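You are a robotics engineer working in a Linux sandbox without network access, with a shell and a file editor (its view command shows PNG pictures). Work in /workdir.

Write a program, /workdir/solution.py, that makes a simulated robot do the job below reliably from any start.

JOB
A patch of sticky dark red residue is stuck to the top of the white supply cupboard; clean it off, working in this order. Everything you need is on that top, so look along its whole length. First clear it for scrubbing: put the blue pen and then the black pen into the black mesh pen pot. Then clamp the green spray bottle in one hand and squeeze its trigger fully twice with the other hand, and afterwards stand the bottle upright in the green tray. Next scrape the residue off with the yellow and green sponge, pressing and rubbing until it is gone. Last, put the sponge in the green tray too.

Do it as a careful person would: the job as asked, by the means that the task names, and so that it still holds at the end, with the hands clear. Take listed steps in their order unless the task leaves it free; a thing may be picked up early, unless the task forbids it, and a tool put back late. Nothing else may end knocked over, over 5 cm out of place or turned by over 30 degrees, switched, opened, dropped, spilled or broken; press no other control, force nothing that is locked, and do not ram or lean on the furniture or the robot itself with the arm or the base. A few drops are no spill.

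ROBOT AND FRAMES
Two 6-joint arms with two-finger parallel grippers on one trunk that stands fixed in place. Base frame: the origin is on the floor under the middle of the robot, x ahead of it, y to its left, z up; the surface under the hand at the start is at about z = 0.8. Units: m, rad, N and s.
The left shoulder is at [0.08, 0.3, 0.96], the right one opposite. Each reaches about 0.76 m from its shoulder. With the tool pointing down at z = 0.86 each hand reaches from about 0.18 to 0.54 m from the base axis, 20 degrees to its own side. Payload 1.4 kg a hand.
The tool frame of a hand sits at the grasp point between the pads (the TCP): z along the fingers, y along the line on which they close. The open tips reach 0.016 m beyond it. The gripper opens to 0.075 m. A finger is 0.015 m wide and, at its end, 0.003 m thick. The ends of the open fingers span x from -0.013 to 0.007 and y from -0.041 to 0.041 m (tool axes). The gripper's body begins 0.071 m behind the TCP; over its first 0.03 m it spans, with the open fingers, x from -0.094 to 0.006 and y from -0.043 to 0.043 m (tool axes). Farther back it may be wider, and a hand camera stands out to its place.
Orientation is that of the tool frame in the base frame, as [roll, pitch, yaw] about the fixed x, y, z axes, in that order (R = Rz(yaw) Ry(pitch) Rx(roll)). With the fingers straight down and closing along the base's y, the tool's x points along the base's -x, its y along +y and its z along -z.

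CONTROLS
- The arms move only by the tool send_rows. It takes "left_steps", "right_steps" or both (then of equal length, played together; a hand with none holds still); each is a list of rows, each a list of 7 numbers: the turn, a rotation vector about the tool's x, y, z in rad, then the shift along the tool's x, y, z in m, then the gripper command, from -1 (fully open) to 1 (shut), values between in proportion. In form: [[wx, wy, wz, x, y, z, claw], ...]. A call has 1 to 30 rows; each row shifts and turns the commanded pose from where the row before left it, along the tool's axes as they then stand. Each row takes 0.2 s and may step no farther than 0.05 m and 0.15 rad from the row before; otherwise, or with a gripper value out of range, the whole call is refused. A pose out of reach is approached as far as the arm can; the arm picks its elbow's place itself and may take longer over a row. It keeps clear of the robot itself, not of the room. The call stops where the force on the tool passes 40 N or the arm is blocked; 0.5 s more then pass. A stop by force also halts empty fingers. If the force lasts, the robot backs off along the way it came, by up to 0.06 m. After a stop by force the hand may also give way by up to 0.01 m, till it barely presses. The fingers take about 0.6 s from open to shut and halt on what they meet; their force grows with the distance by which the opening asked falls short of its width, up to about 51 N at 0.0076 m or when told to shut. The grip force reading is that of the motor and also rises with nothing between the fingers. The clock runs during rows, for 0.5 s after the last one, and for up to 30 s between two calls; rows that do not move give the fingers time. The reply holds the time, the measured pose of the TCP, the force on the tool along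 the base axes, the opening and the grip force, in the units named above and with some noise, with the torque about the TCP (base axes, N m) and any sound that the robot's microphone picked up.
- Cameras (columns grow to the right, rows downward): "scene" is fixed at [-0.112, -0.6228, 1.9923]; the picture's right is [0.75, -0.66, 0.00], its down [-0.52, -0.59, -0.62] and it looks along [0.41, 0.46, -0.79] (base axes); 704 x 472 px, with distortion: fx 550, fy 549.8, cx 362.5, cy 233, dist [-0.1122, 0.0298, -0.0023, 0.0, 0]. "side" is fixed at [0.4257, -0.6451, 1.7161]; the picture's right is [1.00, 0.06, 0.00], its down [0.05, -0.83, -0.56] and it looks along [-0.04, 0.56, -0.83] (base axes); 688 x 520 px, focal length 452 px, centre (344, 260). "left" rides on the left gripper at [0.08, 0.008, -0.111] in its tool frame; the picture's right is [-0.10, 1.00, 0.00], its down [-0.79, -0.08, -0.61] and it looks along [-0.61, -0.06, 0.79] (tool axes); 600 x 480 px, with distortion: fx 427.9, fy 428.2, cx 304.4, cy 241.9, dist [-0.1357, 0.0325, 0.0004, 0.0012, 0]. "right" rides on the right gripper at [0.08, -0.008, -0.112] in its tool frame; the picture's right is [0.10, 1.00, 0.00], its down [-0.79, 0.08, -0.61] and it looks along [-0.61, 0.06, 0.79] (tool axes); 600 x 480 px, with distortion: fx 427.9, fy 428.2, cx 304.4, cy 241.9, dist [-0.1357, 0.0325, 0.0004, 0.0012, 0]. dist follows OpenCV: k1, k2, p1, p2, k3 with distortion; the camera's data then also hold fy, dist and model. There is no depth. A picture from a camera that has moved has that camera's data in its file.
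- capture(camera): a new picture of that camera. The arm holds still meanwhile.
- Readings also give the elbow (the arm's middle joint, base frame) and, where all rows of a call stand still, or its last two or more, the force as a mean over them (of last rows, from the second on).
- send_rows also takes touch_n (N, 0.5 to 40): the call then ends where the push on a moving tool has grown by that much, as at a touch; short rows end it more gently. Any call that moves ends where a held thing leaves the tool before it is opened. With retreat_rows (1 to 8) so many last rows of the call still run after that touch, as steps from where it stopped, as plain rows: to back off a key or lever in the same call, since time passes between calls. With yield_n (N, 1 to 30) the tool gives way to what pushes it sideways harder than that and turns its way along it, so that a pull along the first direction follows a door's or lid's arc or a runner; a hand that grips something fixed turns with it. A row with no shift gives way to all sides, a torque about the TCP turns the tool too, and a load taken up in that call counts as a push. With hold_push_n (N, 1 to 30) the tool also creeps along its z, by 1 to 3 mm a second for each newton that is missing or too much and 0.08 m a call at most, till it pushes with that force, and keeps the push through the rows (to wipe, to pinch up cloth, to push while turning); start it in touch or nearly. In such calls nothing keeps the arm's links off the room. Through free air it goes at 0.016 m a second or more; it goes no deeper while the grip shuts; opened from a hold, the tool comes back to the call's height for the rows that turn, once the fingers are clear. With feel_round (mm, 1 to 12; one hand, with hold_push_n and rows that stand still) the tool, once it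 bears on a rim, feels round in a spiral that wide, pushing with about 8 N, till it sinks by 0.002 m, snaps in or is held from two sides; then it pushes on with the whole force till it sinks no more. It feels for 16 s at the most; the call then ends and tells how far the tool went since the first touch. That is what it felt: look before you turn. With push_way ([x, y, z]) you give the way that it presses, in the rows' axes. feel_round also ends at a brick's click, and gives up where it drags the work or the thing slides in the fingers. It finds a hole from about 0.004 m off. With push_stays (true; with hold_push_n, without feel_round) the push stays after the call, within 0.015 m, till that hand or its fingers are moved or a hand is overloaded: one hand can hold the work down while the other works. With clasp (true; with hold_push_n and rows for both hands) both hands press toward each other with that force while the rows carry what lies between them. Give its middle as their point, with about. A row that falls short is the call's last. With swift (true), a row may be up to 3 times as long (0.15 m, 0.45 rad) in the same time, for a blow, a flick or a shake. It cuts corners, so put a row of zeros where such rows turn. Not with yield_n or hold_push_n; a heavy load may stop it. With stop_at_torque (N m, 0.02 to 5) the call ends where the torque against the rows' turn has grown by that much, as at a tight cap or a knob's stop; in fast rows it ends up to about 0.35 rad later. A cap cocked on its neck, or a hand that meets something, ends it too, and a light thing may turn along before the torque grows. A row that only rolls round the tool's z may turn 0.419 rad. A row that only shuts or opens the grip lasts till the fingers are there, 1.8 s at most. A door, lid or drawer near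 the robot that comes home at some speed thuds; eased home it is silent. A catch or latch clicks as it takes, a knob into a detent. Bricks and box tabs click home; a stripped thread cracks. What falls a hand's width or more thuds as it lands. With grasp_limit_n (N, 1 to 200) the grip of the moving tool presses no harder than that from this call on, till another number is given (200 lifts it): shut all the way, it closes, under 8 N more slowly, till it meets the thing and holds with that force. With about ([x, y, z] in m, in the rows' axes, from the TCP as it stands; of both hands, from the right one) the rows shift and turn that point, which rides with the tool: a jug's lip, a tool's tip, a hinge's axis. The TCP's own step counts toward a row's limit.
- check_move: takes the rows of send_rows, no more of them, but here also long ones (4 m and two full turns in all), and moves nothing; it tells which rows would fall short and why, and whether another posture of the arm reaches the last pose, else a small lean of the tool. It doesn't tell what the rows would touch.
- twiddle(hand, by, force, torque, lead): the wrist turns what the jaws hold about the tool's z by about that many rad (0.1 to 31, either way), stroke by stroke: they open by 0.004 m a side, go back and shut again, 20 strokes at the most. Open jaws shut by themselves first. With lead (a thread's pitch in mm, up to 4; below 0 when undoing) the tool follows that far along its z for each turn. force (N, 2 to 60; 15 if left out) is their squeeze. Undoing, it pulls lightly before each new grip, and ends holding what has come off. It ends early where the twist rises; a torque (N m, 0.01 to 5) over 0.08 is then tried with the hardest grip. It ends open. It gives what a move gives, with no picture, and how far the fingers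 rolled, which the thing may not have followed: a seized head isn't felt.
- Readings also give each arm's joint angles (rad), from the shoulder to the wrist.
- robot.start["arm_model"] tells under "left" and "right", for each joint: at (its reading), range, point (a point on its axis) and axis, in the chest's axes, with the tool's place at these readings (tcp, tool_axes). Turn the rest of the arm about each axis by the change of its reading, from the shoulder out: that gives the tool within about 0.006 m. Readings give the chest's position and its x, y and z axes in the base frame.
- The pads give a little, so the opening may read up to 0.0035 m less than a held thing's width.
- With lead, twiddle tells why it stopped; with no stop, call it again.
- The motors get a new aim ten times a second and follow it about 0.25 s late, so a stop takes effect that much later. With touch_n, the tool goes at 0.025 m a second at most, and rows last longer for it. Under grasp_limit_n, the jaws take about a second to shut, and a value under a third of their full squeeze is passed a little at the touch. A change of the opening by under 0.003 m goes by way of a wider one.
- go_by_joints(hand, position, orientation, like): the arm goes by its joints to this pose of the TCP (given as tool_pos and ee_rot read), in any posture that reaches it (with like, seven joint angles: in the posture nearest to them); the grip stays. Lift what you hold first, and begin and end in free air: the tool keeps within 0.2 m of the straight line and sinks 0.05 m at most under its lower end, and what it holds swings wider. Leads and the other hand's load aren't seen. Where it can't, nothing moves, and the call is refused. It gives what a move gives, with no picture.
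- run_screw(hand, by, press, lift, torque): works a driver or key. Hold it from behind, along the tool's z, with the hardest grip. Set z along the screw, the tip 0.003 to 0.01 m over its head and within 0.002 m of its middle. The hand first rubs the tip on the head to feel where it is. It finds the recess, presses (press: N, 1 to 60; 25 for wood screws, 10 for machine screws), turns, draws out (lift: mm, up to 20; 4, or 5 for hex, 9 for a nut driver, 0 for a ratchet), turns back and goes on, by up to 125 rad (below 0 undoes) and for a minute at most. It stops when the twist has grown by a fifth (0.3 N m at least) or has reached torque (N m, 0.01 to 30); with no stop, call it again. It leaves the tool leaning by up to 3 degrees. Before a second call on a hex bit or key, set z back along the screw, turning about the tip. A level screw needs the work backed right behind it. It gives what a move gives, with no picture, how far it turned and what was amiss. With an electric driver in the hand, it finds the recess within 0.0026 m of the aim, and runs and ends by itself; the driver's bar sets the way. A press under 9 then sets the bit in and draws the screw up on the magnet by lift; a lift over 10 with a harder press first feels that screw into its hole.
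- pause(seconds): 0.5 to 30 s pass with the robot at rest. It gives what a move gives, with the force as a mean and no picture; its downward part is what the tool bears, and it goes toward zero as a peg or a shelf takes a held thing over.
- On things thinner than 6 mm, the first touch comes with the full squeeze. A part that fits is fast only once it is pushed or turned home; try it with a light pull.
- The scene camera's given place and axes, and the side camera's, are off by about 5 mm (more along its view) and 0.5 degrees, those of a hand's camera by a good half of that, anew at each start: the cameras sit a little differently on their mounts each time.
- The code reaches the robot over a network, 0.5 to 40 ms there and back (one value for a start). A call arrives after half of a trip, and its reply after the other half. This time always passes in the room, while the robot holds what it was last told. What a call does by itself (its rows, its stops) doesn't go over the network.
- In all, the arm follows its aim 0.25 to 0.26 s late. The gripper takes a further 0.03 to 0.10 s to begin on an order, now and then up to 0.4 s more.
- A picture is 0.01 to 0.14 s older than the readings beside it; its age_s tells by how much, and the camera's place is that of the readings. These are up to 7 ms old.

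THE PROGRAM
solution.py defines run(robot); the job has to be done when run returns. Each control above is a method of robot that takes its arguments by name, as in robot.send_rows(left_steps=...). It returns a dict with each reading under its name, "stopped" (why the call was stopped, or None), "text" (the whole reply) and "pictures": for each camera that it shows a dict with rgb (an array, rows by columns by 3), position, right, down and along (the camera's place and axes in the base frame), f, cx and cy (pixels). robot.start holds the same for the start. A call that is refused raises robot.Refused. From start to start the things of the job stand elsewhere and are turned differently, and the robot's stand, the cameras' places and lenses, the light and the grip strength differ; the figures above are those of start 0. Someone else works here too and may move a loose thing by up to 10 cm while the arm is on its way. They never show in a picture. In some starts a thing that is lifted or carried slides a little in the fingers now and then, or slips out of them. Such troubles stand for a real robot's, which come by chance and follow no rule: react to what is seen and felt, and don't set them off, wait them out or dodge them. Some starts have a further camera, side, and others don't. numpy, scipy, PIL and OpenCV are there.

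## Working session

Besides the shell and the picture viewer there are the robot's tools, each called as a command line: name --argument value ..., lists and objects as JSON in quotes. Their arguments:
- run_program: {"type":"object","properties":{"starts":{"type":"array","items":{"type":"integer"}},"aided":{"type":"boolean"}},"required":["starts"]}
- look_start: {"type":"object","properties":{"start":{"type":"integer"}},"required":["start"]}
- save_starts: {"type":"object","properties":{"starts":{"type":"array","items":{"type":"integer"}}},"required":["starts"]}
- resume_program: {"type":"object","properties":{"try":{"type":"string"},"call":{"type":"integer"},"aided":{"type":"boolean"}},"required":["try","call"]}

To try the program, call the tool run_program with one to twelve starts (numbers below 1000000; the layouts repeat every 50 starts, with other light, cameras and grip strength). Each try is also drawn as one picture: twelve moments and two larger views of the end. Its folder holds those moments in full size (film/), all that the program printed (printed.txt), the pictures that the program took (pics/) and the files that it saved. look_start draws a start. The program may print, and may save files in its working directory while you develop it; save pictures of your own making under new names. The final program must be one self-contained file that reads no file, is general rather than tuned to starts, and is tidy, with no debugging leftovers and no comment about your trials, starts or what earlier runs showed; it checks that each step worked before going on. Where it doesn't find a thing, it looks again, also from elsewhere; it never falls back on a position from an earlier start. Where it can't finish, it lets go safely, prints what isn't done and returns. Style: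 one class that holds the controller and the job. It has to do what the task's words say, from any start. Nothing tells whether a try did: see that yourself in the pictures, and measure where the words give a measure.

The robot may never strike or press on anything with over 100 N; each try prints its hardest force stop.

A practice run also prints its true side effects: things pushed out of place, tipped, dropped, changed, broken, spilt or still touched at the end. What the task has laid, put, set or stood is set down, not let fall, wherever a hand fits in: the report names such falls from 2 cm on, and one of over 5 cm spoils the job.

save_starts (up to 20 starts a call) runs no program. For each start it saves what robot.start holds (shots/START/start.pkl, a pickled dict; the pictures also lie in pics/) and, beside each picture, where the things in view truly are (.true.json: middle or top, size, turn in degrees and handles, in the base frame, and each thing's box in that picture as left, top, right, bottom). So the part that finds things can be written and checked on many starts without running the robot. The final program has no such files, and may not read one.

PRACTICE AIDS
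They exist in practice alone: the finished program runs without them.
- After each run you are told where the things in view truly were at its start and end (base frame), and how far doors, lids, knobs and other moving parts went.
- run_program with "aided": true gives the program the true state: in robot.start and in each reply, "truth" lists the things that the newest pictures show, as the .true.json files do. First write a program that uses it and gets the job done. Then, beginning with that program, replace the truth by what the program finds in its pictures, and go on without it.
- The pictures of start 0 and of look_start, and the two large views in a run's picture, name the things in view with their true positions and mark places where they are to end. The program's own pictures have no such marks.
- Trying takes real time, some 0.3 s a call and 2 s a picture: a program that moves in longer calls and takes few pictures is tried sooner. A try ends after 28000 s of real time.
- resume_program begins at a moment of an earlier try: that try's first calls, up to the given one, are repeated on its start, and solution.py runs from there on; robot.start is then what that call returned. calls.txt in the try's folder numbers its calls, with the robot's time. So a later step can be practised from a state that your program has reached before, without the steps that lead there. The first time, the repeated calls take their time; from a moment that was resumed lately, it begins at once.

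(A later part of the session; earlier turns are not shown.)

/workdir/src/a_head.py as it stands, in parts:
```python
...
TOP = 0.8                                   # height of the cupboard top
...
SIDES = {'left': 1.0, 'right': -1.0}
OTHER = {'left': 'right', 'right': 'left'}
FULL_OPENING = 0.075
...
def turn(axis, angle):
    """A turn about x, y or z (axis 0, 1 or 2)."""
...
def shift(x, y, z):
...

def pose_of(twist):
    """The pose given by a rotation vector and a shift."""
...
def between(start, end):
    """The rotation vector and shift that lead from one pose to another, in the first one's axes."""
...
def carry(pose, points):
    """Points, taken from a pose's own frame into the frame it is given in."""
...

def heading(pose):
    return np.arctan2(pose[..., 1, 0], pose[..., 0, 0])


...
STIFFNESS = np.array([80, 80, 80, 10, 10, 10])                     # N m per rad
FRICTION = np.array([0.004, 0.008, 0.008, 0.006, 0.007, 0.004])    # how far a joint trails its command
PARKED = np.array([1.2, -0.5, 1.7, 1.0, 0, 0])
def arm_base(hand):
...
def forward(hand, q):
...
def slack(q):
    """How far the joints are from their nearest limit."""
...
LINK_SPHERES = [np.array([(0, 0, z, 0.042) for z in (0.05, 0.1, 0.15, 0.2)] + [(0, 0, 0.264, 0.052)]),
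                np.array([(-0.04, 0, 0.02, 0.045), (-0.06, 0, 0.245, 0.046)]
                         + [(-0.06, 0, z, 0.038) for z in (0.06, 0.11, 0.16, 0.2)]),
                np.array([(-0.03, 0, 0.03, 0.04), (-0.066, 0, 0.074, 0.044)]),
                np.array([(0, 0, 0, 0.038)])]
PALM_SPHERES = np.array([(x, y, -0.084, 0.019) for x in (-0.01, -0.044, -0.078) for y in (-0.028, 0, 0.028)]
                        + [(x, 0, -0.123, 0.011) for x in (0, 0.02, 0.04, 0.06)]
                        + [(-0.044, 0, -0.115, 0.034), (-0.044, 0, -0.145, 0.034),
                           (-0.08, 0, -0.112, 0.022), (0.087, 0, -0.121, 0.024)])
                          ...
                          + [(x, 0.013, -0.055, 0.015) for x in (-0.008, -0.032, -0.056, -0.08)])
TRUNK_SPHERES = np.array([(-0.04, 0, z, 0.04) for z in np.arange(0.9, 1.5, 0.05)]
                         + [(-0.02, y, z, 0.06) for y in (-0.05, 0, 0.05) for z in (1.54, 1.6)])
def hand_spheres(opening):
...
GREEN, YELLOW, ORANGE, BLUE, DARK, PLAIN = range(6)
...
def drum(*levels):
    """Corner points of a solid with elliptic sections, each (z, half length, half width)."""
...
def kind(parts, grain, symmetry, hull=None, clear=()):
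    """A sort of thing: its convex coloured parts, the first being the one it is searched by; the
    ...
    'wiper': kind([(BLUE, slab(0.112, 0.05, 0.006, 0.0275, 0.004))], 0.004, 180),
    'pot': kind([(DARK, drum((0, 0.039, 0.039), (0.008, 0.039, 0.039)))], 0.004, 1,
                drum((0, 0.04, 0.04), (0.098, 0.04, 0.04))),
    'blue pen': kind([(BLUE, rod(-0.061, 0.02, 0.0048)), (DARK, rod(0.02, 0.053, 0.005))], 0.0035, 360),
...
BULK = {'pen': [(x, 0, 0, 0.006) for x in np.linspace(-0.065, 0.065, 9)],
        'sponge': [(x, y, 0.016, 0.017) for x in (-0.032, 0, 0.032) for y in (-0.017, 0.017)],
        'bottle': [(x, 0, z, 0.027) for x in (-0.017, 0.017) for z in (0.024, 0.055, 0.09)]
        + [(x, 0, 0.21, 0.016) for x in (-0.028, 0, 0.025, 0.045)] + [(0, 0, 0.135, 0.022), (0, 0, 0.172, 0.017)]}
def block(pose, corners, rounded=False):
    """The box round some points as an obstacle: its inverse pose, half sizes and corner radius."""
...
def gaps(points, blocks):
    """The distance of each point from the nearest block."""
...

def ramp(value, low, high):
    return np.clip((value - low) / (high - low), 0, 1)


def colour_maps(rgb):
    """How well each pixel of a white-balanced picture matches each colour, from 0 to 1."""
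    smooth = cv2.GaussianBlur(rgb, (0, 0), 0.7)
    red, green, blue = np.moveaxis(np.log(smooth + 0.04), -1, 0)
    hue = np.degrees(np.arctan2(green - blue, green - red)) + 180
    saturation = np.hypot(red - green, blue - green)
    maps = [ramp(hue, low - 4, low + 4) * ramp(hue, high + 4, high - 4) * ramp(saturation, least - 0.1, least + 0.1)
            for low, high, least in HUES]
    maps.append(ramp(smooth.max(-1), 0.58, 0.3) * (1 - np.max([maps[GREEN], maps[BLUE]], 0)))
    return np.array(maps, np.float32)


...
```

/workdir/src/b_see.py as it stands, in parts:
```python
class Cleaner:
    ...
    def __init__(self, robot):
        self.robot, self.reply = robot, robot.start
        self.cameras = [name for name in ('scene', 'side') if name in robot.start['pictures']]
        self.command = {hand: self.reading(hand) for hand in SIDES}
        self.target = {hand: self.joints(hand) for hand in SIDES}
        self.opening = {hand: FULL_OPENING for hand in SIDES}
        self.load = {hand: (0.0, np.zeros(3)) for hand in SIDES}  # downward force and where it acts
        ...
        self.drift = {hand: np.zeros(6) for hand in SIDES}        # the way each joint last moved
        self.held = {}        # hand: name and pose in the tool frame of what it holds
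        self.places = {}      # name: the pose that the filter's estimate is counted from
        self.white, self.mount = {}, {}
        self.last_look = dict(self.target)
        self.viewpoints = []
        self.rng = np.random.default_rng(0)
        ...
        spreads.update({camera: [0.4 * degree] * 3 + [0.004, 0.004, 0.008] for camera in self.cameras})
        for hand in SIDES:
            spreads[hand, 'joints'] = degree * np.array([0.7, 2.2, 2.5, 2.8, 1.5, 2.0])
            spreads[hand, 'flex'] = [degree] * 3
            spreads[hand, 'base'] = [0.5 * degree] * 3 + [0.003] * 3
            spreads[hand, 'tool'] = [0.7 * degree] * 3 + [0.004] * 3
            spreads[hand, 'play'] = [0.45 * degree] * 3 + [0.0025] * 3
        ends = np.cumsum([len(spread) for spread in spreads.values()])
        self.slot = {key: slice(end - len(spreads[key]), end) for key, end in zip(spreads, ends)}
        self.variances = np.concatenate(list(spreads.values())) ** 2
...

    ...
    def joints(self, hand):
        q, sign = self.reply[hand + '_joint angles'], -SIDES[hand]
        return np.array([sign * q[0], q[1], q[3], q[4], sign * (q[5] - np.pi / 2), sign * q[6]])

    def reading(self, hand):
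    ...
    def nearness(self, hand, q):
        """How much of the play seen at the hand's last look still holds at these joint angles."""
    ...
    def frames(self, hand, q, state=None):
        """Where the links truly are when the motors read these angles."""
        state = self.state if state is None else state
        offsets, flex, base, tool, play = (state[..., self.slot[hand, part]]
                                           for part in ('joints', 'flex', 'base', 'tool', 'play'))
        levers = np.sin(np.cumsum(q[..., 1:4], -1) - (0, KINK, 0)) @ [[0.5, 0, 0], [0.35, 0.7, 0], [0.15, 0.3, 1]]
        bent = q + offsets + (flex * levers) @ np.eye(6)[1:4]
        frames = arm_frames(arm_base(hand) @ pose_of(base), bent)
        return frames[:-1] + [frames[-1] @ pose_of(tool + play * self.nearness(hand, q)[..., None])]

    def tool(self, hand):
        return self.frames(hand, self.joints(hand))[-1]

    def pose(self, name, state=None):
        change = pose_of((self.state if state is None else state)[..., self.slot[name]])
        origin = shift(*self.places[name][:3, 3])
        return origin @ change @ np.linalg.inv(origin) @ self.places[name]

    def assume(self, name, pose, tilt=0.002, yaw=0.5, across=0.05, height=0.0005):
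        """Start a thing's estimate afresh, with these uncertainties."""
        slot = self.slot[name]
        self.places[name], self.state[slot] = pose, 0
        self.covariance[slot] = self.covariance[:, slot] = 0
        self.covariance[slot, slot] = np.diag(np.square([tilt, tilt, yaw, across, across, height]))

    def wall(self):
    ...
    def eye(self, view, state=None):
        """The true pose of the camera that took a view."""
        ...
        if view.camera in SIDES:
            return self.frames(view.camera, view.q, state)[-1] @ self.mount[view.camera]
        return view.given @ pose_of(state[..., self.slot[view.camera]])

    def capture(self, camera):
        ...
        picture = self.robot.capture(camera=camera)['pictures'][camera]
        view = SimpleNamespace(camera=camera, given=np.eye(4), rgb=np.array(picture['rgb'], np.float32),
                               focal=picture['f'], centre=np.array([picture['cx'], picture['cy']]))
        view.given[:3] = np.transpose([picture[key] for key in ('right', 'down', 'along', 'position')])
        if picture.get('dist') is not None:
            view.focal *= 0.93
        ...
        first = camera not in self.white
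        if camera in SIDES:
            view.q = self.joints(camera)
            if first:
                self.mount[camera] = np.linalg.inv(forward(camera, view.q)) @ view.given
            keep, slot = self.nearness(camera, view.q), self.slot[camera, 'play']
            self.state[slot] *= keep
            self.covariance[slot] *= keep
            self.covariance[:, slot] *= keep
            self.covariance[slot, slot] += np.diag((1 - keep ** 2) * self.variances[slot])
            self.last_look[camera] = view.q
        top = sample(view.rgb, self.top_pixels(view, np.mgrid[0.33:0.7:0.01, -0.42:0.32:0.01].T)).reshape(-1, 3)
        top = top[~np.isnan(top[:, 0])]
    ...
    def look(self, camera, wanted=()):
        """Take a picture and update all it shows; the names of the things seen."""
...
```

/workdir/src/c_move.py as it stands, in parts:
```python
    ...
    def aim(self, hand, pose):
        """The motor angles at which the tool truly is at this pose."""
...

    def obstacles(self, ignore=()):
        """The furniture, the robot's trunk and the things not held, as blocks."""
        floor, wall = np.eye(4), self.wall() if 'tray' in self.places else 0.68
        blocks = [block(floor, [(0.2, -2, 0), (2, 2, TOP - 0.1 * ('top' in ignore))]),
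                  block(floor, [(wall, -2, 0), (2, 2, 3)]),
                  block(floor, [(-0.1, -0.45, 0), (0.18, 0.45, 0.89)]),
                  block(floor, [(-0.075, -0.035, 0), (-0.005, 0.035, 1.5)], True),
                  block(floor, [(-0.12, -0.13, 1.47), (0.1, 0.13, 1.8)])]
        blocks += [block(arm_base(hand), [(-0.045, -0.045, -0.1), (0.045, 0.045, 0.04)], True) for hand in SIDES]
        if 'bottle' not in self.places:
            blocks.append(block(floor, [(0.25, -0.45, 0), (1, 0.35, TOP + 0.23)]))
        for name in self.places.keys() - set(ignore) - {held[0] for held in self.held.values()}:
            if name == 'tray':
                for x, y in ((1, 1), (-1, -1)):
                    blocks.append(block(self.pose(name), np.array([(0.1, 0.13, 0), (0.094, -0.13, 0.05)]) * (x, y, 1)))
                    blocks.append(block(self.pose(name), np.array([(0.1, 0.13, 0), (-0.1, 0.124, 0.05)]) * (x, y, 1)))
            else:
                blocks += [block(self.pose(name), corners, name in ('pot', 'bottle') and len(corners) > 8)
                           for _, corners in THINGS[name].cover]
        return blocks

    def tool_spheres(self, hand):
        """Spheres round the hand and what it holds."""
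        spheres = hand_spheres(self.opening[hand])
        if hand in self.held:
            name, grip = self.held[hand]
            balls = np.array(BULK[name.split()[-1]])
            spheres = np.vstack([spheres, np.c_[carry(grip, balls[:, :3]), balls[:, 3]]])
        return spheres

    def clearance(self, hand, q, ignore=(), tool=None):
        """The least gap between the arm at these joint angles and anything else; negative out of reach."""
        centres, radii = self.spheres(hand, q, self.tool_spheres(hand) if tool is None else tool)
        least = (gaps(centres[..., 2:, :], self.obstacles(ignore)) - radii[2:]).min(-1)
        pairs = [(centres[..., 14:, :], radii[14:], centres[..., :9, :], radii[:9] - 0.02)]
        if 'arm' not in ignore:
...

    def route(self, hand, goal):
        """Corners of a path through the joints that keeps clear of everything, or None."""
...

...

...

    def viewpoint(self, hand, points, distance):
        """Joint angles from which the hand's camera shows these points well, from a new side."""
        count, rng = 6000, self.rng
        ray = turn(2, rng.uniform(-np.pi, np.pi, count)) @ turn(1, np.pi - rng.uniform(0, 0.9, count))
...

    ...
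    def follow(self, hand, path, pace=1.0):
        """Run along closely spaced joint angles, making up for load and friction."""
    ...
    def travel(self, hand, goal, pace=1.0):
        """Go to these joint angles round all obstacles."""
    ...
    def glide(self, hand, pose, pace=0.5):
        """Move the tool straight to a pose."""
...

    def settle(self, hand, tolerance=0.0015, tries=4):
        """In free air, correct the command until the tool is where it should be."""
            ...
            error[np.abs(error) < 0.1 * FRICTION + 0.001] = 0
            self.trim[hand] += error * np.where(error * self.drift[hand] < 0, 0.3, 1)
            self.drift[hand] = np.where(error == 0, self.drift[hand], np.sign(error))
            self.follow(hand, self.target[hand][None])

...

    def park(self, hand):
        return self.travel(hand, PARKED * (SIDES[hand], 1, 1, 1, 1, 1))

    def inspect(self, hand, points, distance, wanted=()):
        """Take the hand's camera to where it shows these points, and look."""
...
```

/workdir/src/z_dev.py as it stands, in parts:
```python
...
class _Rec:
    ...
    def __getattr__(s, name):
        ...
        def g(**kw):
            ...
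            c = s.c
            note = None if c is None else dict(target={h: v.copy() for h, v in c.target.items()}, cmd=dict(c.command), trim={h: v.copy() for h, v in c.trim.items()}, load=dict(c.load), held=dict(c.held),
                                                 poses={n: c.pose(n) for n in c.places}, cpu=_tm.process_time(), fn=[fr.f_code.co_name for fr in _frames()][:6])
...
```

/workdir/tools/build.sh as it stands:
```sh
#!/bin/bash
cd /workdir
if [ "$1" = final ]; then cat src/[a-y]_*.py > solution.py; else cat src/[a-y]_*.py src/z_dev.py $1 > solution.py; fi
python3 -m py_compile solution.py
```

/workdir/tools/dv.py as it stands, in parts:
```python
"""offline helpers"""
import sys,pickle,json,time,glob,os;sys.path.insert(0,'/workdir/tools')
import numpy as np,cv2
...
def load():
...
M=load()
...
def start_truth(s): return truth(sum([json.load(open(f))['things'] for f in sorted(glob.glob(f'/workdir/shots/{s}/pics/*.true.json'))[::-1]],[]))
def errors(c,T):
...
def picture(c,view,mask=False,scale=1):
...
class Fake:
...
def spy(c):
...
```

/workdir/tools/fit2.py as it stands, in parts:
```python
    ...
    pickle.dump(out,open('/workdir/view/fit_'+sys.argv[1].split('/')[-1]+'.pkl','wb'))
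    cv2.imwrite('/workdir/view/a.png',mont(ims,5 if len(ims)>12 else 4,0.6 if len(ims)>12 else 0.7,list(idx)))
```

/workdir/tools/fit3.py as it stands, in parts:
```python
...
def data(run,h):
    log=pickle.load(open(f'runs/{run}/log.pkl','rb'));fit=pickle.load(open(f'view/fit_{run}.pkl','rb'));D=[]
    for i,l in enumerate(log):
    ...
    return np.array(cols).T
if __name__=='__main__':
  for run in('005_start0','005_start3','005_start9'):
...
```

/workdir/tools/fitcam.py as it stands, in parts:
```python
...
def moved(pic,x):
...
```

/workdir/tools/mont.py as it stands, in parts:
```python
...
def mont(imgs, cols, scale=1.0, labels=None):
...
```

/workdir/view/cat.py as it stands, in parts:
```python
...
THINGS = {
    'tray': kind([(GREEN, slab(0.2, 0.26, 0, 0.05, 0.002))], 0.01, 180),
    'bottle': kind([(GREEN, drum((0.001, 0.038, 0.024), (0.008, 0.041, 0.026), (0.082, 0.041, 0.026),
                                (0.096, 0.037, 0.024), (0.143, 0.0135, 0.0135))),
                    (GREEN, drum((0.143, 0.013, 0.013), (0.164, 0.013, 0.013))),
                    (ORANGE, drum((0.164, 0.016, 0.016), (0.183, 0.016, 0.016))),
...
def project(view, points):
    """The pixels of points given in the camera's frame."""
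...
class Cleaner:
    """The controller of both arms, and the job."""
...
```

```bash
cd /workdir; python3 - <<'E'
import re
p='src/a_head.py';s=open(p).read()
s=s.replace("""                np.array([(-0.04, 0, 0.02, 0.045), (-0.06, 0, 0.245, 0.046)]
                         + [(-0.06, 0, z, 0.038) for z in (0.06, 0.11, 0.16, 0.2)]),""","""                np.array([(-0.04, 0, 0.02, 0.045)] + [(-0.06, 0, z, 0.038) for z in (0.06, 0.11, 0.16, 0.2)]
                         + [(-0.06, 0, 0.245, 0.046)]),""")
s=s.replace("FRICTION = np.array([0.004, 0.008, 0.008, 0.006, 0.007, 0.004])","FRICTION = np.array([0.003, 0.004, 0.006, 0.005, 0.003, 0.003])")
open(p,'w').write(s)
p='src/b_see.py';s=open(p).read()
s=s.replace("""        self.held = {}        # hand: name and pose in the tool frame of what it holds
        self.places = {}      # name: the pose that the filter's estimate is counted from
        self.white, self.mount = {}, {}
""","""        self.holder = {}      # name: the hand that holds the thing
        self.places = {}      # name: the pose that its estimate is counted from, in the tool frame if held
        self.mount = {hand: np.linalg.inv(self.reading(hand)) @ camera_pose(robot.start['pictures'][hand])
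                      for hand in SIDES}
        self.white = {}
""")
s=s.replace("""        change = pose_of((self.state if state is None else state)[..., self.slot[name]])
        origin = shift(*self.places[name][:3, 3])
        return origin @ change @ np.linalg.inv(origin) @ self.places[name]

    def assume(self, name, pose, tilt=0.002, yaw=0.5, across=0.05, height=0.0005):
        \"\"\"Start a thing's estimate afresh, with these uncertainties.\"\"\"
        slot = self.slot[name]
        self.places[name], self.state[slot] = pose, 0
        self.covariance[slot] = self.covariance[:, slot] = 0
        self.covariance[slot, slot] = np.diag(np.square([tilt, tilt, yaw, across, across, height]))
""","""        state = self.state if state is None else state
        origin = shift(*self.places[name][:3, 3])
        pose = origin @ pose_of(state[..., self.slot[name]]) @ np.linalg.inv(origin) @ self.places[name]
        hand = self.holder.get(name)
        return self.frames(hand, self.joints(hand), state)[-1] @ pose if hand else pose

    def in_hand(self, name):
        return np.linalg.inv(self.tool(self.holder[name])) @ self.pose(name)

    def assume(self, name, pose, spread=(0.002, 0.002, 0.5, 0.05, 0.05, 0.0005)):
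        \"\"\"Start a thing's estimate afresh, this uncertain in turn and place.\"\"\"
        slot = self.slot[name]
        self.places[name], self.state[slot] = pose, 0
        self.covariance[slot] = self.covariance[:, slot] = 0
        self.covariance[slot, slot] = np.diag(np.square(spread))
""")
s=s.replace("""given=np.eye(4), rgb=np.array(picture['rgb'], np.float32),
                               focal=picture['f'], centre=np.array([picture['cx'], picture['cy']]))
        view.given[:3] = np.transpose([picture[key] for key in ('right', 'down', 'along', 'position')])
""","""given=camera_pose(picture), rgb=np.array(picture['rgb'], np.float32),
                               focal=picture['f'], centre=np.array([picture['cx'], picture['cy']]))
""")
s=s.replace("""        if camera in SIDES:
            view.q = self.joints(camera)
            if first:
                self.mount[camera] = np.linalg.inv(forward(camera, view.q)) @ view.given
            keep, slot = self.nearness(camera, view.q), self.slot[camera, 'play']
            self.state[slot] *= keep
            self.covariance[slot] *= keep
            self.covariance[:, slot] *= keep
            self.covariance[slot, slot] += np.diag((1 - keep ** 2) * self.variances[slot])
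            self.last_look[camera] = view.q
""","""        for hand in SIDES:
            keep, slot = self.nearness(hand, self.joints(hand)), self.slot[hand, 'play']
            self.state[slot] *= keep
            self.covariance[slot] *= keep
            self.covariance[:, slot] *= keep
            self.covariance[slot, slot] += np.diag((1 - keep ** 2) * self.variances[slot])
            self.last_look[hand] = self.joints(hand)
""")
s=s.replace("self.frames(view.camera, view.q, state)","self.frames(view.camera, self.joints(view.camera), state)")
s=s.replace("""        q, sign = self.reply[hand + '_joint angles'], -SIDES[hand]
        return np.array([sign * q[0], q[1], q[3], q[4], sign * (q[5] - np.pi / 2), sign * q[6]])
""","""        q, sign = self.reply[hand + '_joint angles'], -SIDES[hand]
        return np.array([sign * q[0], q[1], q[3], q[4], sign * (q[5] - np.pi / 2), sign * q[6]])
""")
open(p,'w').write(s)
p='src/a_head.py';s=open(p).read()
s=s.replace("""def ramp(value""","""def camera_pose(picture):
    return np.vstack([np.transpose([picture[key] for key in ('right', 'down', 'along', 'position')]), (0, 0, 0, 1)])


def ramp(value""")
open(p,'w').write(s)
p='src/c_move.py';s=open(p).read()
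s=s.replace("{held[0] for held in self.held.values()}","self.holder.keys()")
s=s.replace("""        if hand in self.held:
            name, grip = self.held[hand]
            balls = np.array(BULK[name.split()[-1]])
            spheres = np.vstack([spheres, np.c_[carry(grip, balls[:, :3]), balls[:, 3]]])
""","""        for name in (name for name in self.holder if self.holder[name] == hand):
            balls = np.array(BULK[name.split()[-1]])
            spheres = np.vstack([spheres, np.c_[carry(self.in_hand(name), balls[:, :3]), balls[:, 3]]])
""")
s=s.replace("count, rng = 6000, self.rng","count, rng = 15000, self.rng")
open(p,'w').write(s)
p='src/z_dev.py';s=open(p).read()
s=s.replace("held=dict(c.held)","held=dict(c.holder)")
open(p,'w').write(s)
E
cat > tools/x_survey.py <<'E'
def _main(c):
    for hand in SIDES:
        c.glide(hand, shift(0,0,.09)@c.tool(hand), 1)
        c.follow(hand, np.linspace(c.target[hand], [c.target[hand][0],0,1.5,1.2,0,0], 30))
        c.park(hand)
    for cam in c.cameras: c.look(cam)
    for hand in SIDES:
        for y in ((0.22,0.0,0.2) if hand=='left' else (-0.33,-0.1,-0.25)):
            P=np.mgrid[0.32:0.73:0.05,y-.15:y+.16:0.05,TOP:TOP+.01].reshape(3,-1).T
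            print(len(c.inspect(hand,P,0.5)),end=' ')
        c.park(hand)
E
tools/build.sh tools/x_survey.py
```

```text
(no output)
```

run_program --starts '[1,2]'

```text
start 1: the program ran to its end; ended at 51 s after 22 calls; force stops 0; side effects: none; picture: runs/012_start1/film.png
truly, at the start (base frame, m): pen middle [0.505, 0.249, 0.805], turned 124.0 degrees; pen pot middle [0.685, 0.29, 0.849], turned 67.0 degrees; pen middle [0.417, 0.156, 0.805], turned -71.0 degrees; small spray bottle middle [0.413, -0.024, 0.912], turned 176.0 degrees; small spray bottle trigger middle [0.444, -0.026, 0.98], turned to -0.0 degrees (shut 0.0, open 20.0); returns tray top [0.638, 0.034, 0.803], turned 5.0 degrees; sponge middle [0.413, -0.388, 0.816]; returns tray middle [0.638, 0.034, 0.825], turned -175.0 degrees; whiteboard wiper middle [0.62, -0.35, 0.814], turned -180.0 degrees; packed tray middle [0.476, 0.55, 0.755], turned -90.0 degrees; right supply cupboard door middle [0.325, -0.249, 0.541], turned to 0.0 degrees (shut 0.0, open 108.0); left supply cupboard door middle [0.325, 0.149, 0.541], turned to 0.0 degrees (shut 0.0, open 108.0)
truly, at the end (base frame, m): pen middle [0.505, 0.249, 0.805], turned 124.0 degrees; pen pot middle [0.685, 0.29, 0.849], turned 67.0 degrees; pen middle [0.417, 0.156, 0.805], turned -71.0 degrees; small spray bottle middle [0.413, -0.024, 0.912], turned 176.0 degrees; small spray bottle trigger middle [0.444, -0.026, 0.98], turned to -0.0 degrees (shut 0.0, open 20.0); returns tray top [0.638, 0.034, 0.803], turned 5.0 degrees; sponge middle [0.413, -0.388, 0.816]; returns tray middle [0.638, 0.034, 0.825], turned -175.0 degrees
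truly, parts that move: small spray bottle trigger turns from 0 (shut) to 20 (open) degrees: -0 at the start, -0 to -0 on the way, -0 at the end; right supply cupboard door turns from 0 (shut) to 108 (open) degrees: 0 at the start, 0 to 0 on the way, 0 at the end; left supply cupboard door turns from 0 (shut) to 108 (open) degrees: 0 at the start, 0 to 0 on the way, 0 at the end
3 5 3 3 5 3 cpu 13

start 2: the program ran to its end; ended at 51 s after 22 calls; force stops 0; side effects: none; picture: runs/012_start2/film.png
truly, at the start (base frame, m): pen middle [0.426, 0.318, 0.805], turned -73.0 degrees; pen pot middle [0.665, 0.341, 0.849], turned -31.0 degrees; pen middle [0.51, 0.224, 0.805], turned -109.0 degrees; small spray bottle middle [0.498, 0.0, 0.912], turned -180.0 degrees; small spray bottle trigger middle [0.529, 0.0, 0.98], turned to -0.0 degrees (shut 0.0, open 20.0); returns tray top [0.678, 0.078, 0.803], turned 2.0 degrees; sponge middle [0.527, -0.317, 0.816]; returns tray middle [0.678, 0.078, 0.825], turned -178.0 degrees; whiteboard wiper middle [0.67, -0.3, 0.814], turned -180.0 degrees; left supply cupboard door middle [0.375, 0.199, 0.541], turned to 0.0 degrees (shut 0.0, open 108.0); right supply cupboard door middle [0.375, -0.199, 0.541], turned to 0.0 degrees (shut 0.0, open 108.0); packed tray middle [0.526, 0.6, 0.755], turned -90.0 degrees
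truly, at the end (base frame, m): pen middle [0.426, 0.318, 0.805], turned -73.0 degrees; pen pot middle [0.665, 0.341, 0.849], turned -31.0 degrees; pen middle [0.51, 0.224, 0.805], turned -109.0 degrees; small spray bottle middle [0.498, 0.0, 0.912], turned -180.0 degrees; small spray bottle trigger middle [0.529, 0.0, 0.98], turned to -0.0 degrees (shut 0.0, open 20.0); returns tray top [0.678, 0.078, 0.803], turned 2.0 degrees; sponge middle [0.527, -0.317, 0.816]; returns tray middle [0.678, 0.078, 0.825], turned -178.0 degrees
truly, parts that move: small spray bottle trigger turns from 0 (shut) to 20 (open) degrees: -0 at the start, -0 to -0 on the way, -0 at the end; left supply cupboard door turns from 0 (shut) to 108 (open) degrees: 0 at the start, 0 to 0 on the way, 0 at the end; right supply cupboard door turns from 0 (shut) to 108 (open) degrees: 0 at the start, 0 to 0 on the way, 0 at the end
6 5 5 3 6 4 cpu 12
```

```bash
cd /workdir; cat > tools/replay.py <<'E'
"""replay the looks of a survey log through the current perception"""
import sys;sys.path.insert(0,'/workdir/tools')
from dv import *
def replay(d,verbose=True,mask=True):
    L=pickle.load(open(d+'/log.pkl','rb'));s=int(d.split('start')[1].split('_')[0])%50;T=start_truth(s)
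    r=Fake(L[0][2]);c=M.Cleaner(r);spy(c);ims=[]
    for n,kw,rep,note in L[1:]:
        if n!='capture': c.reply=rep;c.target=note['target'];continue
        cam=kw['camera'];r.pic=rep['pictures'][cam];seen=c.look(cam)
        if verbose: print(s,cam[:4],errors(c,T),''.join(sorted(k[0]+k[2] for k in seen)))
        ims.append(picture(c,c.view,mask))
    if not verbose: print(s,errors(c,T))
    return c,ims
if __name__=='__main__':
    ims=[]
    for d in sys.argv[1:]: ims+=replay(d,len(sys.argv)<4)[1]
    cv2.imwrite('view/a.png',mont(ims[:12],4,.75))
E
python3 tools/replay.py runs/012_start1
```

```text
1 scen tray  -5   5   0° | bottl  -5   5   1° | spong  -6   8   0° | wiper  -9   7  -0° | pot  -5   7   0° | blue   -5   7  -0° | black ---- btbuptsotawp
1 side tray  -2   3   0° | bottl  -2   3   0° | spong  -3   4  -0° | wiper  -4   4  -0° | pot  -2   3   0° | blue   -2   2   0° | black  -1   4  -1° babtbuptsotawp
1 left tray  -1   1   0° | bottl  -1   1   0° | spong  -2   3  -0° | wiper  -3   2  -0° | pot  -0   2   0° | blue   -1   0   0° | black   0   2  -1° babuta
1 left tray   2   2   0° | bottl   0   2   0° | spong   0   3  -1° | wiper  -1   3  -0° | pot   2   3   0° | blue    1   1   0° | black   2   4  -1° babtsotawp
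1 left tray   2   2   0° | bottl  -0   2   0° | spong   0   3  -1° | wiper  -2   3  -0° | pot   2   3   0° | blue    1   2   0° | black   1   4  -1° babuta
1 righ tray   1   1   0° | bottl  -1   1   0° | spong  -1   2  -0° | wiper  -3   2   0° | pot   0   2   0° | blue   -1   1   0° | black   0   3  -1° sotawp
1 righ tray  -2   2   0° | bottl  -4   2   0° | spong  -5   2  -1° | wiper  -6   2  -0° | pot  -2   3   0° | blue   -3   2  -0° | black  -2   4  -1° btbupttawp
1 righ tray  -2   2   0° | bottl  -4   3  -0° | spong  -5   3  -0° | wiper  -7   2  -0° | pot  -2   4   0° | blue   -3   3  -0° | black  -2   4  -1° sotawp
```

View /workdir/view/a.png

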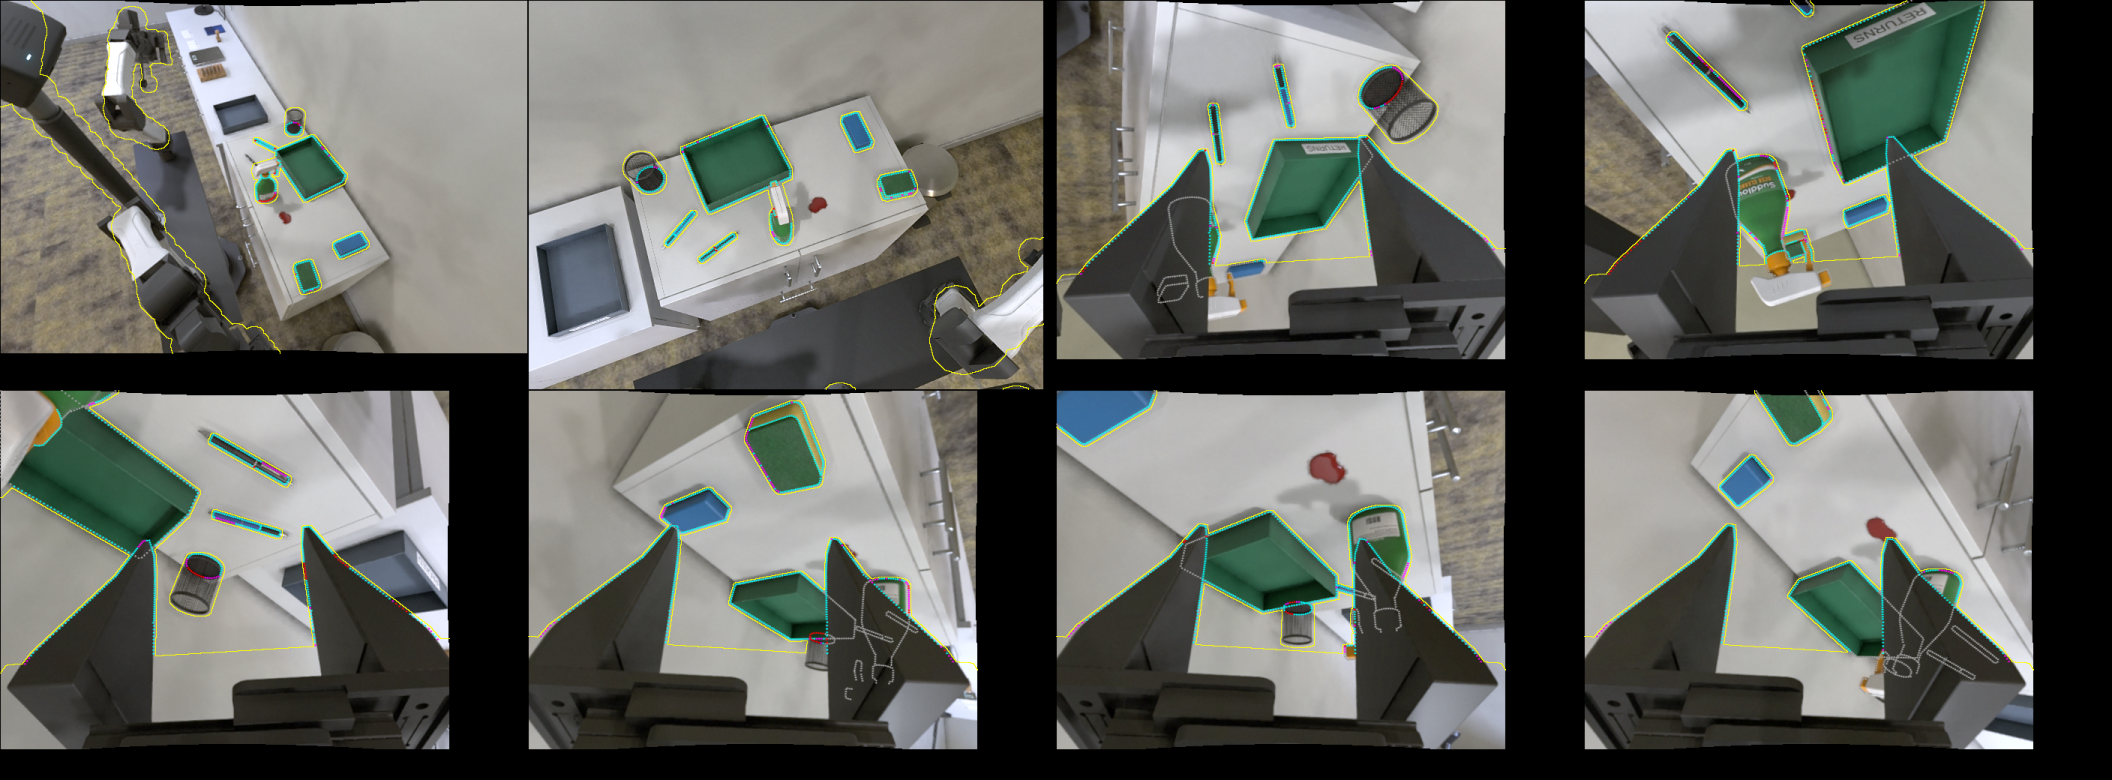

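```bash
cd /workdir; cat > /tmp/t5.py <<'E'
import sys;sys.path.insert(0,'/workdir/tools')
from dv import *
name=sys.argv[1];ims=[]
for d in sys.argv[2:]:
    L=pickle.load(open(d+'/log.pkl','rb'))
    r=Fake(L[0][2]);c=M.Cleaner(r);spy(c)
    for n,kw,rep,note in L[1:]:
        if n!='capture': c.reply=rep;c.target=note['target'];continue
        cam=kw['camera'];r.pic=rep['pictures'][cam];seen=c.look(cam)
        if name not in c.places: continue
        v=c.view;P=M.carry(np.linalg.inv(c.eye(v))@c.pose(name),np.vstack([p[1] for p in M.THINGS[name].cover]))
        if P[:,2].min()<.05: continue
        px=M.project(v,P);m=(px.min(0)+px.max(0))/2;h=np.ptp(px,axis=0).max()*.62
        if m.min()<0 or m[0]>v.rgb.shape[1] or m[1]>v.rgb.shape[0]-100: continue
        im=picture(c,v,False,4);k=300/(8*h);A=np.array([[k,0,150-4*m[0]*k],[0,k,150-4*m[1]*k]]);ims.append(cv2.warpAffine(im,A,(300,300),flags=cv2.INTER_AREA))
        cv2.putText(ims[-1],cam+' '+str(name in seen),(4,14),0,.5,(0,255,255))
cv2.imwrite('view/a.png',mont(ims[:18],6,1))
E
python3 /tmp/t5.py pot runs/012_start1 runs/012_start2
```

```text
(no output)
```

View /workdir/view/a.png

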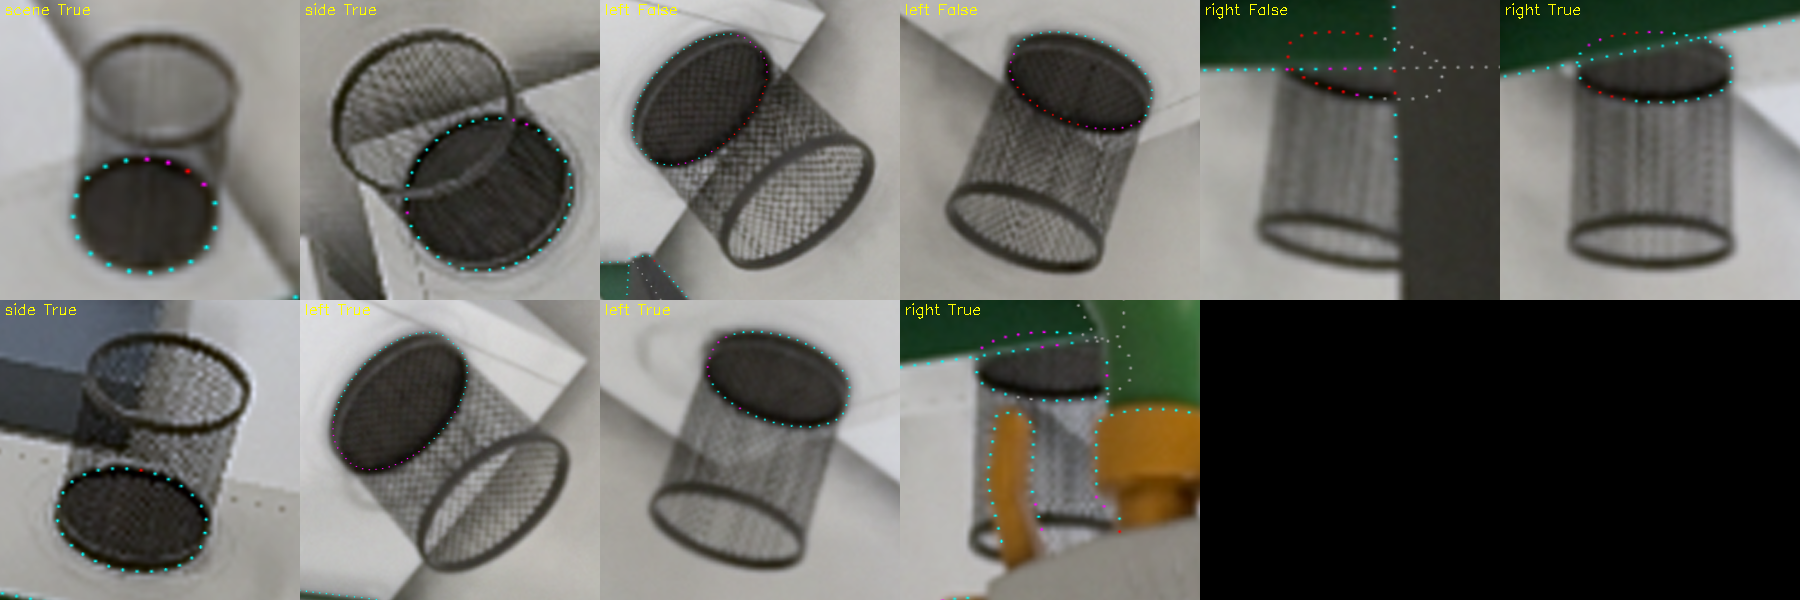

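```bash
cd /workdir; python3 - <<'E'
p='src/a_head.py';s=open(p).read()
s=s.replace("""    'pot': kind([(DARK, drum((0, 0.039, 0.039), (0.008, 0.039, 0.039)))], 0.004, 1,
                drum((0, 0.04, 0.04), (0.098, 0.04, 0.04))),""","""    'pot': kind([(DARK, drum((0, 0.039, 0.039), (0.008, 0.039, 0.039))),
                 (DARK, drum((0.093, 0.04, 0.04), (0.098, 0.04, 0.04)))],
                0.003, 1, drum((0, 0.04, 0.04), (0.098, 0.04, 0.04))),""")
s=s.replace("ramp(smooth.max(-1), 0.58, 0.3)","ramp(smooth.max(-1), 0.58, 0.22)")
open(p,'w').write(s)
p='src/c_move.py';s=open(p).read()
a=s.index("    def obstacles");b=s.index("    def tool_spheres")
s=s[:a]+'''    def obstacles(self, ignore=()):
        """The wall, the robot's trunk and the things not held, as blocks."""
        floor, wall = np.eye(4), self.wall() if 'tray' in self.places else 0.68
        blocks = [block(floor, [(wall, -2, 0), (2, 2, 3)]),
                  block(floor, [(-0.1, -0.45, 0), (0.18, 0.45, 0.89)]),
                  block(floor, [(-0.075, -0.035, 0), (-0.005, 0.035, 1.5)], True),
                  block(floor, [(-0.12, -0.13, 1.47), (0.1, 0.13, 1.8)])]
        blocks += [block(arm_base(hand), [(-0.045, -0.045, -0.1), (0.045, 0.045, 0.04)], True) for hand in SIDES]
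        for name in THINGS.keys() - set(ignore) - self.holder.keys():
            if name not in self.places:
                height = max(corners[:, 2].max() for _, corners in THINGS[name].cover)
                blocks += [block(floor, [(0.25, -0.45, 0), (1, 0.4, TOP + height)])] * int(height > 0.04)
            elif name == 'tray':
                for x, y in ((1, 1), (-1, -1)):
                    blocks.append(block(self.pose(name), np.array([(0.1, 0.13, 0), (0.094, -0.13, 0.05)]) * (x, y, 1)))
                    blocks.append(block(self.pose(name), np.array([(0.1, 0.13, 0), (-0.1, 0.124, 0.05)]) * (x, y, 1)))
            else:
                blocks += [block(self.pose(name), corners, name in ('pot', 'bottle') and len(corners) > 8)
                           for _, corners in THINGS[name].cover]
        return blocks

'''+s[b:]
s=s.replace("""        least = (gaps(centres[..., 2:, :], self.obstacles(ignore)) - radii[2:]).min(-1)
""","""        heights = (centres[..., 2] - radii - TOP)[..., :BEFORE_FINGERS if 'top' in ignore else None]
        least = np.minimum(heights.min(-1), (gaps(centres[..., 2:, :], self.obstacles(ignore)) - radii[2:]).min(-1))
""")
s=s.replace('''    def route(self''','''    def rate(self, hand, poses, ignore=(), tool=None):
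        """A cost for each tool pose: high near the joints' limits or an obstacle, infinite beyond them."""
        q = self.aim(hand, poses)
        cost, able = np.full(len(q), np.inf), slack(q) > 0.05
        if able.any():
            room = self.clearance(hand, q[able], ignore, tool)
            cost[able] = np.where(room > 0.003, 2 * ramp(room, 0.025, 0) + ramp(slack(q[able]), 0.3, 0.05), np.inf)
        return cost

    def route(self''')
s=s.replace("""            self.trim[hand] += error * np.where(error * self.drift[hand] < 0, 0.3, 1)
""","""            self.trim[hand] += error * np.where(error * self.drift[hand] < 0, 0.2, 0.7)
""")
s=s.replace("tolerance=0.0015, tries=4","tolerance=0.002, tries=4")
s=s.replace("""    def park(self, hand):
        return self.travel(hand, PARKED * (SIDES[hand], 1, 1, 1, 1, 1))
""","""    def park(self, hand):
        goal = PARKED * (SIDES[hand], 1, 1, 1, 1, 1)
        return np.allclose(self.target[hand], goal) or self.travel(hand, goal)
""")
open(p,'w').write(s)
p='src/a_head.py';s=open(p).read()
s=s.replace("""TRUNK_SPHERES = ""","""BEFORE_FINGERS = sum(map(len, LINK_SPHERES)) + len(PALM_SPHERES)
TRUNK_SPHERES = """)
open(p,'w').write(s)
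E
cat > src/d_job.py <<'E'

    # ------------------------------------------------------------ finding, taking and leaving things

    def draw(self, count, *ranges):
        """Random numbers from each of these ranges."""
        return [self.rng.uniform(low, high, count) for low, high in ranges]

    def empty(self, hand):
        return hand not in self.holder.values()

    def glance(self, wanted=()):
        """Look with the fixed cameras; the names of the things seen."""
        return set().union(*(self.look(camera, wanted) for camera in self.cameras))

    def find(self, name):
        """Look until a hand's camera has seen a thing: where it was last seen, then all along the top."""
        spots = [(*self.pose(name)[:2, 3], 0.08)] * 2 if name in self.places else []
        spots += [(0.52, y, 0.18) for y in (0.0, 0.25, -0.35, -0.1, 0.3, 0.1, -0.3, -0.15)]
        for x, y, size in spots:
            hand = max(filter(self.empty, SIDES), key=lambda hand: SIDES[hand] * (y + 0.05))
            if self.empty(OTHER[hand]):
                self.park(OTHER[hand])
            points = (x, y, TOP) + size * np.mgrid[-1:1:7j, -0.8:0.8:5j, 0:1].reshape(3, -1).T
            if name in self.inspect(hand, points, 0.3 + size, [name]):
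                return True
        return False

    def reach_for(self, hand, name, grip, distances):
        """Bring the hand up to its grip on a thing, looking on the way. False if the thing is gone or has moved."""
        planned = self.pose(name)
        for number, distance in enumerate(distances):
            goal = self.pose(name) @ grip @ shift(0, 0, -distance)
            if not (self.glide(hand, goal) if number else self.travel(hand, self.aim(hand, goal))):
                return False
            if name not in self.look(hand, [name]) or moved(planned, self.pose(name)):
                return False
        return True

    def clasp(self, hand, name, force, widths):
        """Shut the fingers on a thing, and count it as held if they stop at its width."""
        width = self.grip(hand, 0, grasp_limit_n=force)
        if not widths[0] < width < widths[1]:
            return False
        grip = np.linalg.inv(self.tool(hand)) @ self.pose(name)
        grip = turn(2, np.arctan(-grip[1, 0] / grip[0, 0])) @ grip
        grip[1, 3] *= name == 'bottle'
        self.holder[name] = hand
        self.assume(name, grip, (0.03, 0.05, 0.03, 0.004, 0.002, 0.004))
        return True

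    def holds(self, hand):
        return self.reply[hand + '_opening'] > 0.004

    def let_go(self, hand, opening=FULL_OPENING):
        """Open the fingers; what they held is taken to stay where it is."""
        for name in [name for name in self.holder if self.holder[name] == hand]:
            pose = self.pose(name)
            del self.holder[name]
            self.assume(name, pose, (0.05, 0.05, 0.1, 0.01, 0.01, 0.005))
        self.load[hand] = 0.0, np.zeros(3)
        self.grip(hand, opening)

    def back_off(self, hand, back, up):
        """Draw the hand back along its fingers and upward, as far as the arm allows."""
        tool = self.frames(hand, self.target[hand])[-1]
        return any(self.glide(hand, shift(0, 0, up * high) @ tool @ shift(0, 0, -back * far))
                   for far, high in ((1, 1), (1, 0.5), (0.5, 1), (1, 0), (0.5, 0.5), (0.25, 0.25)))

    # ------------------------------------------------------------ the pens

    def pen_spots(self, count):
        """Poses of a pen that stands in the pot, its x pointing down and its z toward the robot, with costs."""
        pot = self.pose('pot')[:3, 3]
        bearing = np.arctan2(pot[1] - 0.3, pot[0] - 0.06)
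        swing, lean, sway = self.draw(count, (-0.9, 0.9), (-0.1, 0.42), (-0.2, 0.2))
        poses = (shift(*pot) @ turn(2, bearing + swing) @ shift(0, 0, 0.06) @ turn(0, sway)
                 @ turn(1, np.pi / 2 + lean) @ turn(0, np.pi) @ shift(-0.026, 0, 0))
        return poses, np.abs(lean - 0.15) * 3 + np.abs(sway) * 3 + np.abs(swing) * 0.3

    def pen_grip(self, hand, name):
        """A grip near one end of a lying pen from which it can be stood in the pot, or None."""
        count = 4000
        end, tilt, roll, along = self.draw(count, (-1, 1), (-0.3, 0.45), (-0.35, 0.35), (0.038, 0.048))
        grips = (turn(2, np.pi * (end < 0)) @ shift(-along, 0, -0.005) @ turn(0, np.pi + roll) @ turn(1, tilt)
                 @ shift(0, 0, -0.016))
        poses = self.pose(name) @ grips
        cost = self.rate(hand, poses, (name, 'top')) + self.rate(hand, poses @ shift(0, 0, -0.07), (name,))
        cost += 4 * np.abs(roll) + np.abs(tilt - 0.2)
        spots, spot_costs = self.pen_spots(200)
        options = []
        for k in np.argsort(cost)[:200:5]:
            if np.isfinite(cost[k]):
                held = shift(-along[k], 0, 0) @ turn(0, np.pi) @ turn(1, tilt[k]) @ shift(0, 0, -0.011)
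                options.append((cost[k] + np.min(spot_costs + self.rate(hand, spots @ held, THINGS)), k))
        best, k = min(options, default=(np.inf, 0))
        return grips[k] if np.isfinite(best) else None

    def pen_in_hand(self, name):
        """The held pen in the tool frame, its x toward its longer end and its z toward the palm."""
        pen = self.in_hand(name)
        axis = pen[:3, 0] * np.sign(pen[:3, 0] @ pen[:3, 3])
        side = np.cross(axis, (0, 0, 1))
        side /= np.linalg.norm(side)
        pen[:3, :3] = np.c_[axis, side, np.cross(axis, side)]
        return pen

    def stow_pen(self, name):
        hand = 'left'
        if not self.find(name):
            return False
        self.park(OTHER[hand])
        self.grip(hand, 0.04)
        grip = self.pen_grip(hand, name)
        if grip is None or not self.reach_for(hand, name, grip, (0.07, 0.025)):
            return False
        self.glide(hand, shift(0, 0, -0.002) @ self.pose(name) @ grip, 0.3)
        taken = self.clasp(hand, name, 20, (0.005, 0.014))
        if not taken:
            self.grip(hand, 0.04)
        self.back_off(hand, 0.01, 0.04)
        if not taken:
            return False
        self.look(hand)
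        spots, cost = self.pen_spots(1500)
        grip = np.linalg.inv(self.pen_in_hand(name))
        bare = hand_spheres(0.04)
        cost += self.rate(hand, spots @ grip, ('blue pen',), bare) + self.rate(hand, spots @ shift(-0.12, 0, 0) @ grip)
        spot = shift(*-self.pose('pot')[:3, 3]) @ spots[cost.argmin()]
        print(name, 'cost', cost.min())
        self.travel(hand, self.aim(hand, shift(*self.pose('pot')[:3, 3]) @ spot @ shift(-0.12, 0, 0) @ grip))
        print(self.look(hand), self.glance())
        grip = np.linalg.inv(self.pen_in_hand(name))
        for height in (0.11, 0):
            self.glide(hand, shift(*self.pose('pot')[:3, 3]) @ spot @ shift(-height, 0, 0) @ grip)
        self.look(hand)
        self.let_go(hand, 0.04)
        self.back_off(hand, 0.05, 0.06)
        self.look(hand)
        self.inspect(hand, self.pose('pot')[:3, 3] + np.mgrid[-1:2, -1:2, 0:4].reshape(3, -1).T * 0.04, 0.3)
        return True

    def get_ready(self):
        for hand in SIDES:
            self.glide(hand, shift(0, 0, 0.09) @ self.tool(hand), 1)
            self.follow(hand, np.linspace(self.target[hand], [self.target[hand][0], 0, 1.5, 1.2, 0, 0], 30))
            self.park(hand)
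        self.glance()
        return all(name in self.places or self.find(name) for name in ('bottle', 'tray', 'pot'))
E
python3 - <<'E'
p='/workdir/src/a_head.py';s=open(p).read()
s=s.replace('''def heading(pose):''','''def moved(before, after):
    """Whether two poses of a thing differ by more than the errors of seeing it."""
    change = between(before, after)
    return np.linalg.norm(change[:3]) > 0.25 or np.linalg.norm(change[3:]) > 0.025


def heading(pose):''')
open(p,'w').write(s)
E
cat > tools/x_pens.py <<'E'
def _main(c):
    print(c.get_ready())
    for n in ('blue pen','black pen'): print(n, any(c.stow_pen(n) for _ in range(3)))
    c.park('left'); c.glance()
E
tools/build.sh tools/x_pens.py; python3 tools/replay.py runs/012_start1 runs/012_start2
```

```text
1 scen tray  -6   5   0° | bottl  -5   5   1° | spong  -6   7   0° | wiper  -9   7  -0° | pot  -4   6   0° | blue   -5   6   0° | black ---- btbuptsotawp
1 side tray  -1   3   0° | bottl  -2   4  -0° | spong  -2   5  -0° | wiper  -4   5  -0° | pot  -1   4   0° | blue   -1   2   0° | black   0   5  -1° babtbuptsotawp
1 left tray  -1   1   0° | bottl  -1   2   0° | spong  -2   3  -0° | wiper  -3   3  -0° | pot  -0   2   0° | blue   -0   1   0° | black   1   3  -1° babuptta
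1 left tray  -0   1   0° | bottl  -1   2   0° | spong  -1   3  -1° | wiper  -3   3  -0° | pot  -0   2   0° | blue   -0   1   0° | black   1   3  -1° babtsotawp
1 left tray  -0   1   0° | bottl  -1   2   0° | spong  -1   3  -1° | wiper  -3   3  -0° | pot  -0   2   0° | blue   -1   1   0° | black   0   3  -1° babuptta
1 righ tray  -1   1   0° | bottl  -2   1   0° | spong  -2   2  -0° | wiper  -5   2   0° | pot  -1   1   0° | blue   -2   0   0° | black  -1   2  -1° sotawp
1 righ tray  -4   1   0° | bottl  -4   2   0° | spong  -5   2  -1° | wiper  -7   1  -0° | pot  -3   2   0° | blue   -4   1  -0° | black  -3   4  -1° btbupttawp
1 righ tray  -4   2   0° | bottl  -4   2   0° | spong  -6   3  -0° | wiper  -8   2  -0° | pot  -3   2   0° | blue   -4   2  -0° | black  -3   4  -1° sotawp
2 scen tray  -3  -0  -0° | bottl  -3   1  -2° | spong  -4  -2  -4° | wiper  -4   2  -1° | pot  -4   1   0° | blue   -2  -0  -0° | black  -3  -1  -0° babtbuptsotawp
2 side tray  -2  -2  -0° | bottl  -2  -2  -0° | spong  -2  -6  -4° | wiper  -2  -3  -0° | pot  -3  -0   0° | blue   -2  -2   0° | black  -2  -3  -0° btbupttawp
2 left tray  -1  -4  -0° | bottl  -0  -4   0° | spong  -1  -8  -4° | wiper  -1  -5  -0° | pot  -2  -2   0° | blue   -0  -3   0° | black  -0  -4   0° babtbupttawp
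2 left tray   2  -4  -0° | bottl   2  -5   0° | spong   3  -8  -5° | wiper   2  -5  -0° | pot   1  -3   0° | blue    2  -3   0° | black   3  -4   0° babtsotawp
2 left tray   3  -4  -0° | bottl   3  -4   1° | spong   3  -7  -5° | wiper   2  -4  -0° | pot   2  -2   0° | blue    3  -2   0° | black   3  -3   0° babtbuptta
2 righ tray   3  -3  -0° | bottl   3  -3   1° | spong   3  -5  -2° | wiper   2  -4   0° | pot   2  -1   0° | blue    3  -1   0° | black   3  -2   0° sotawp
2 righ tray   0  -0  -0° | bottl   0  -1   0° | spong  -1  -0  -1° | wiper  -1  -1   0° | pot  -0   1   0° | blue    1   1   0° | black   1  -0   0° btsotawp
2 righ tray   1  -1  -0° | bottl   1  -1   0° | spong  -0  -1  -1° | wiper  -0  -1   0° | pot   0   1   0° | blue    1   1   0° | black   2  -1   0° sotawp
```

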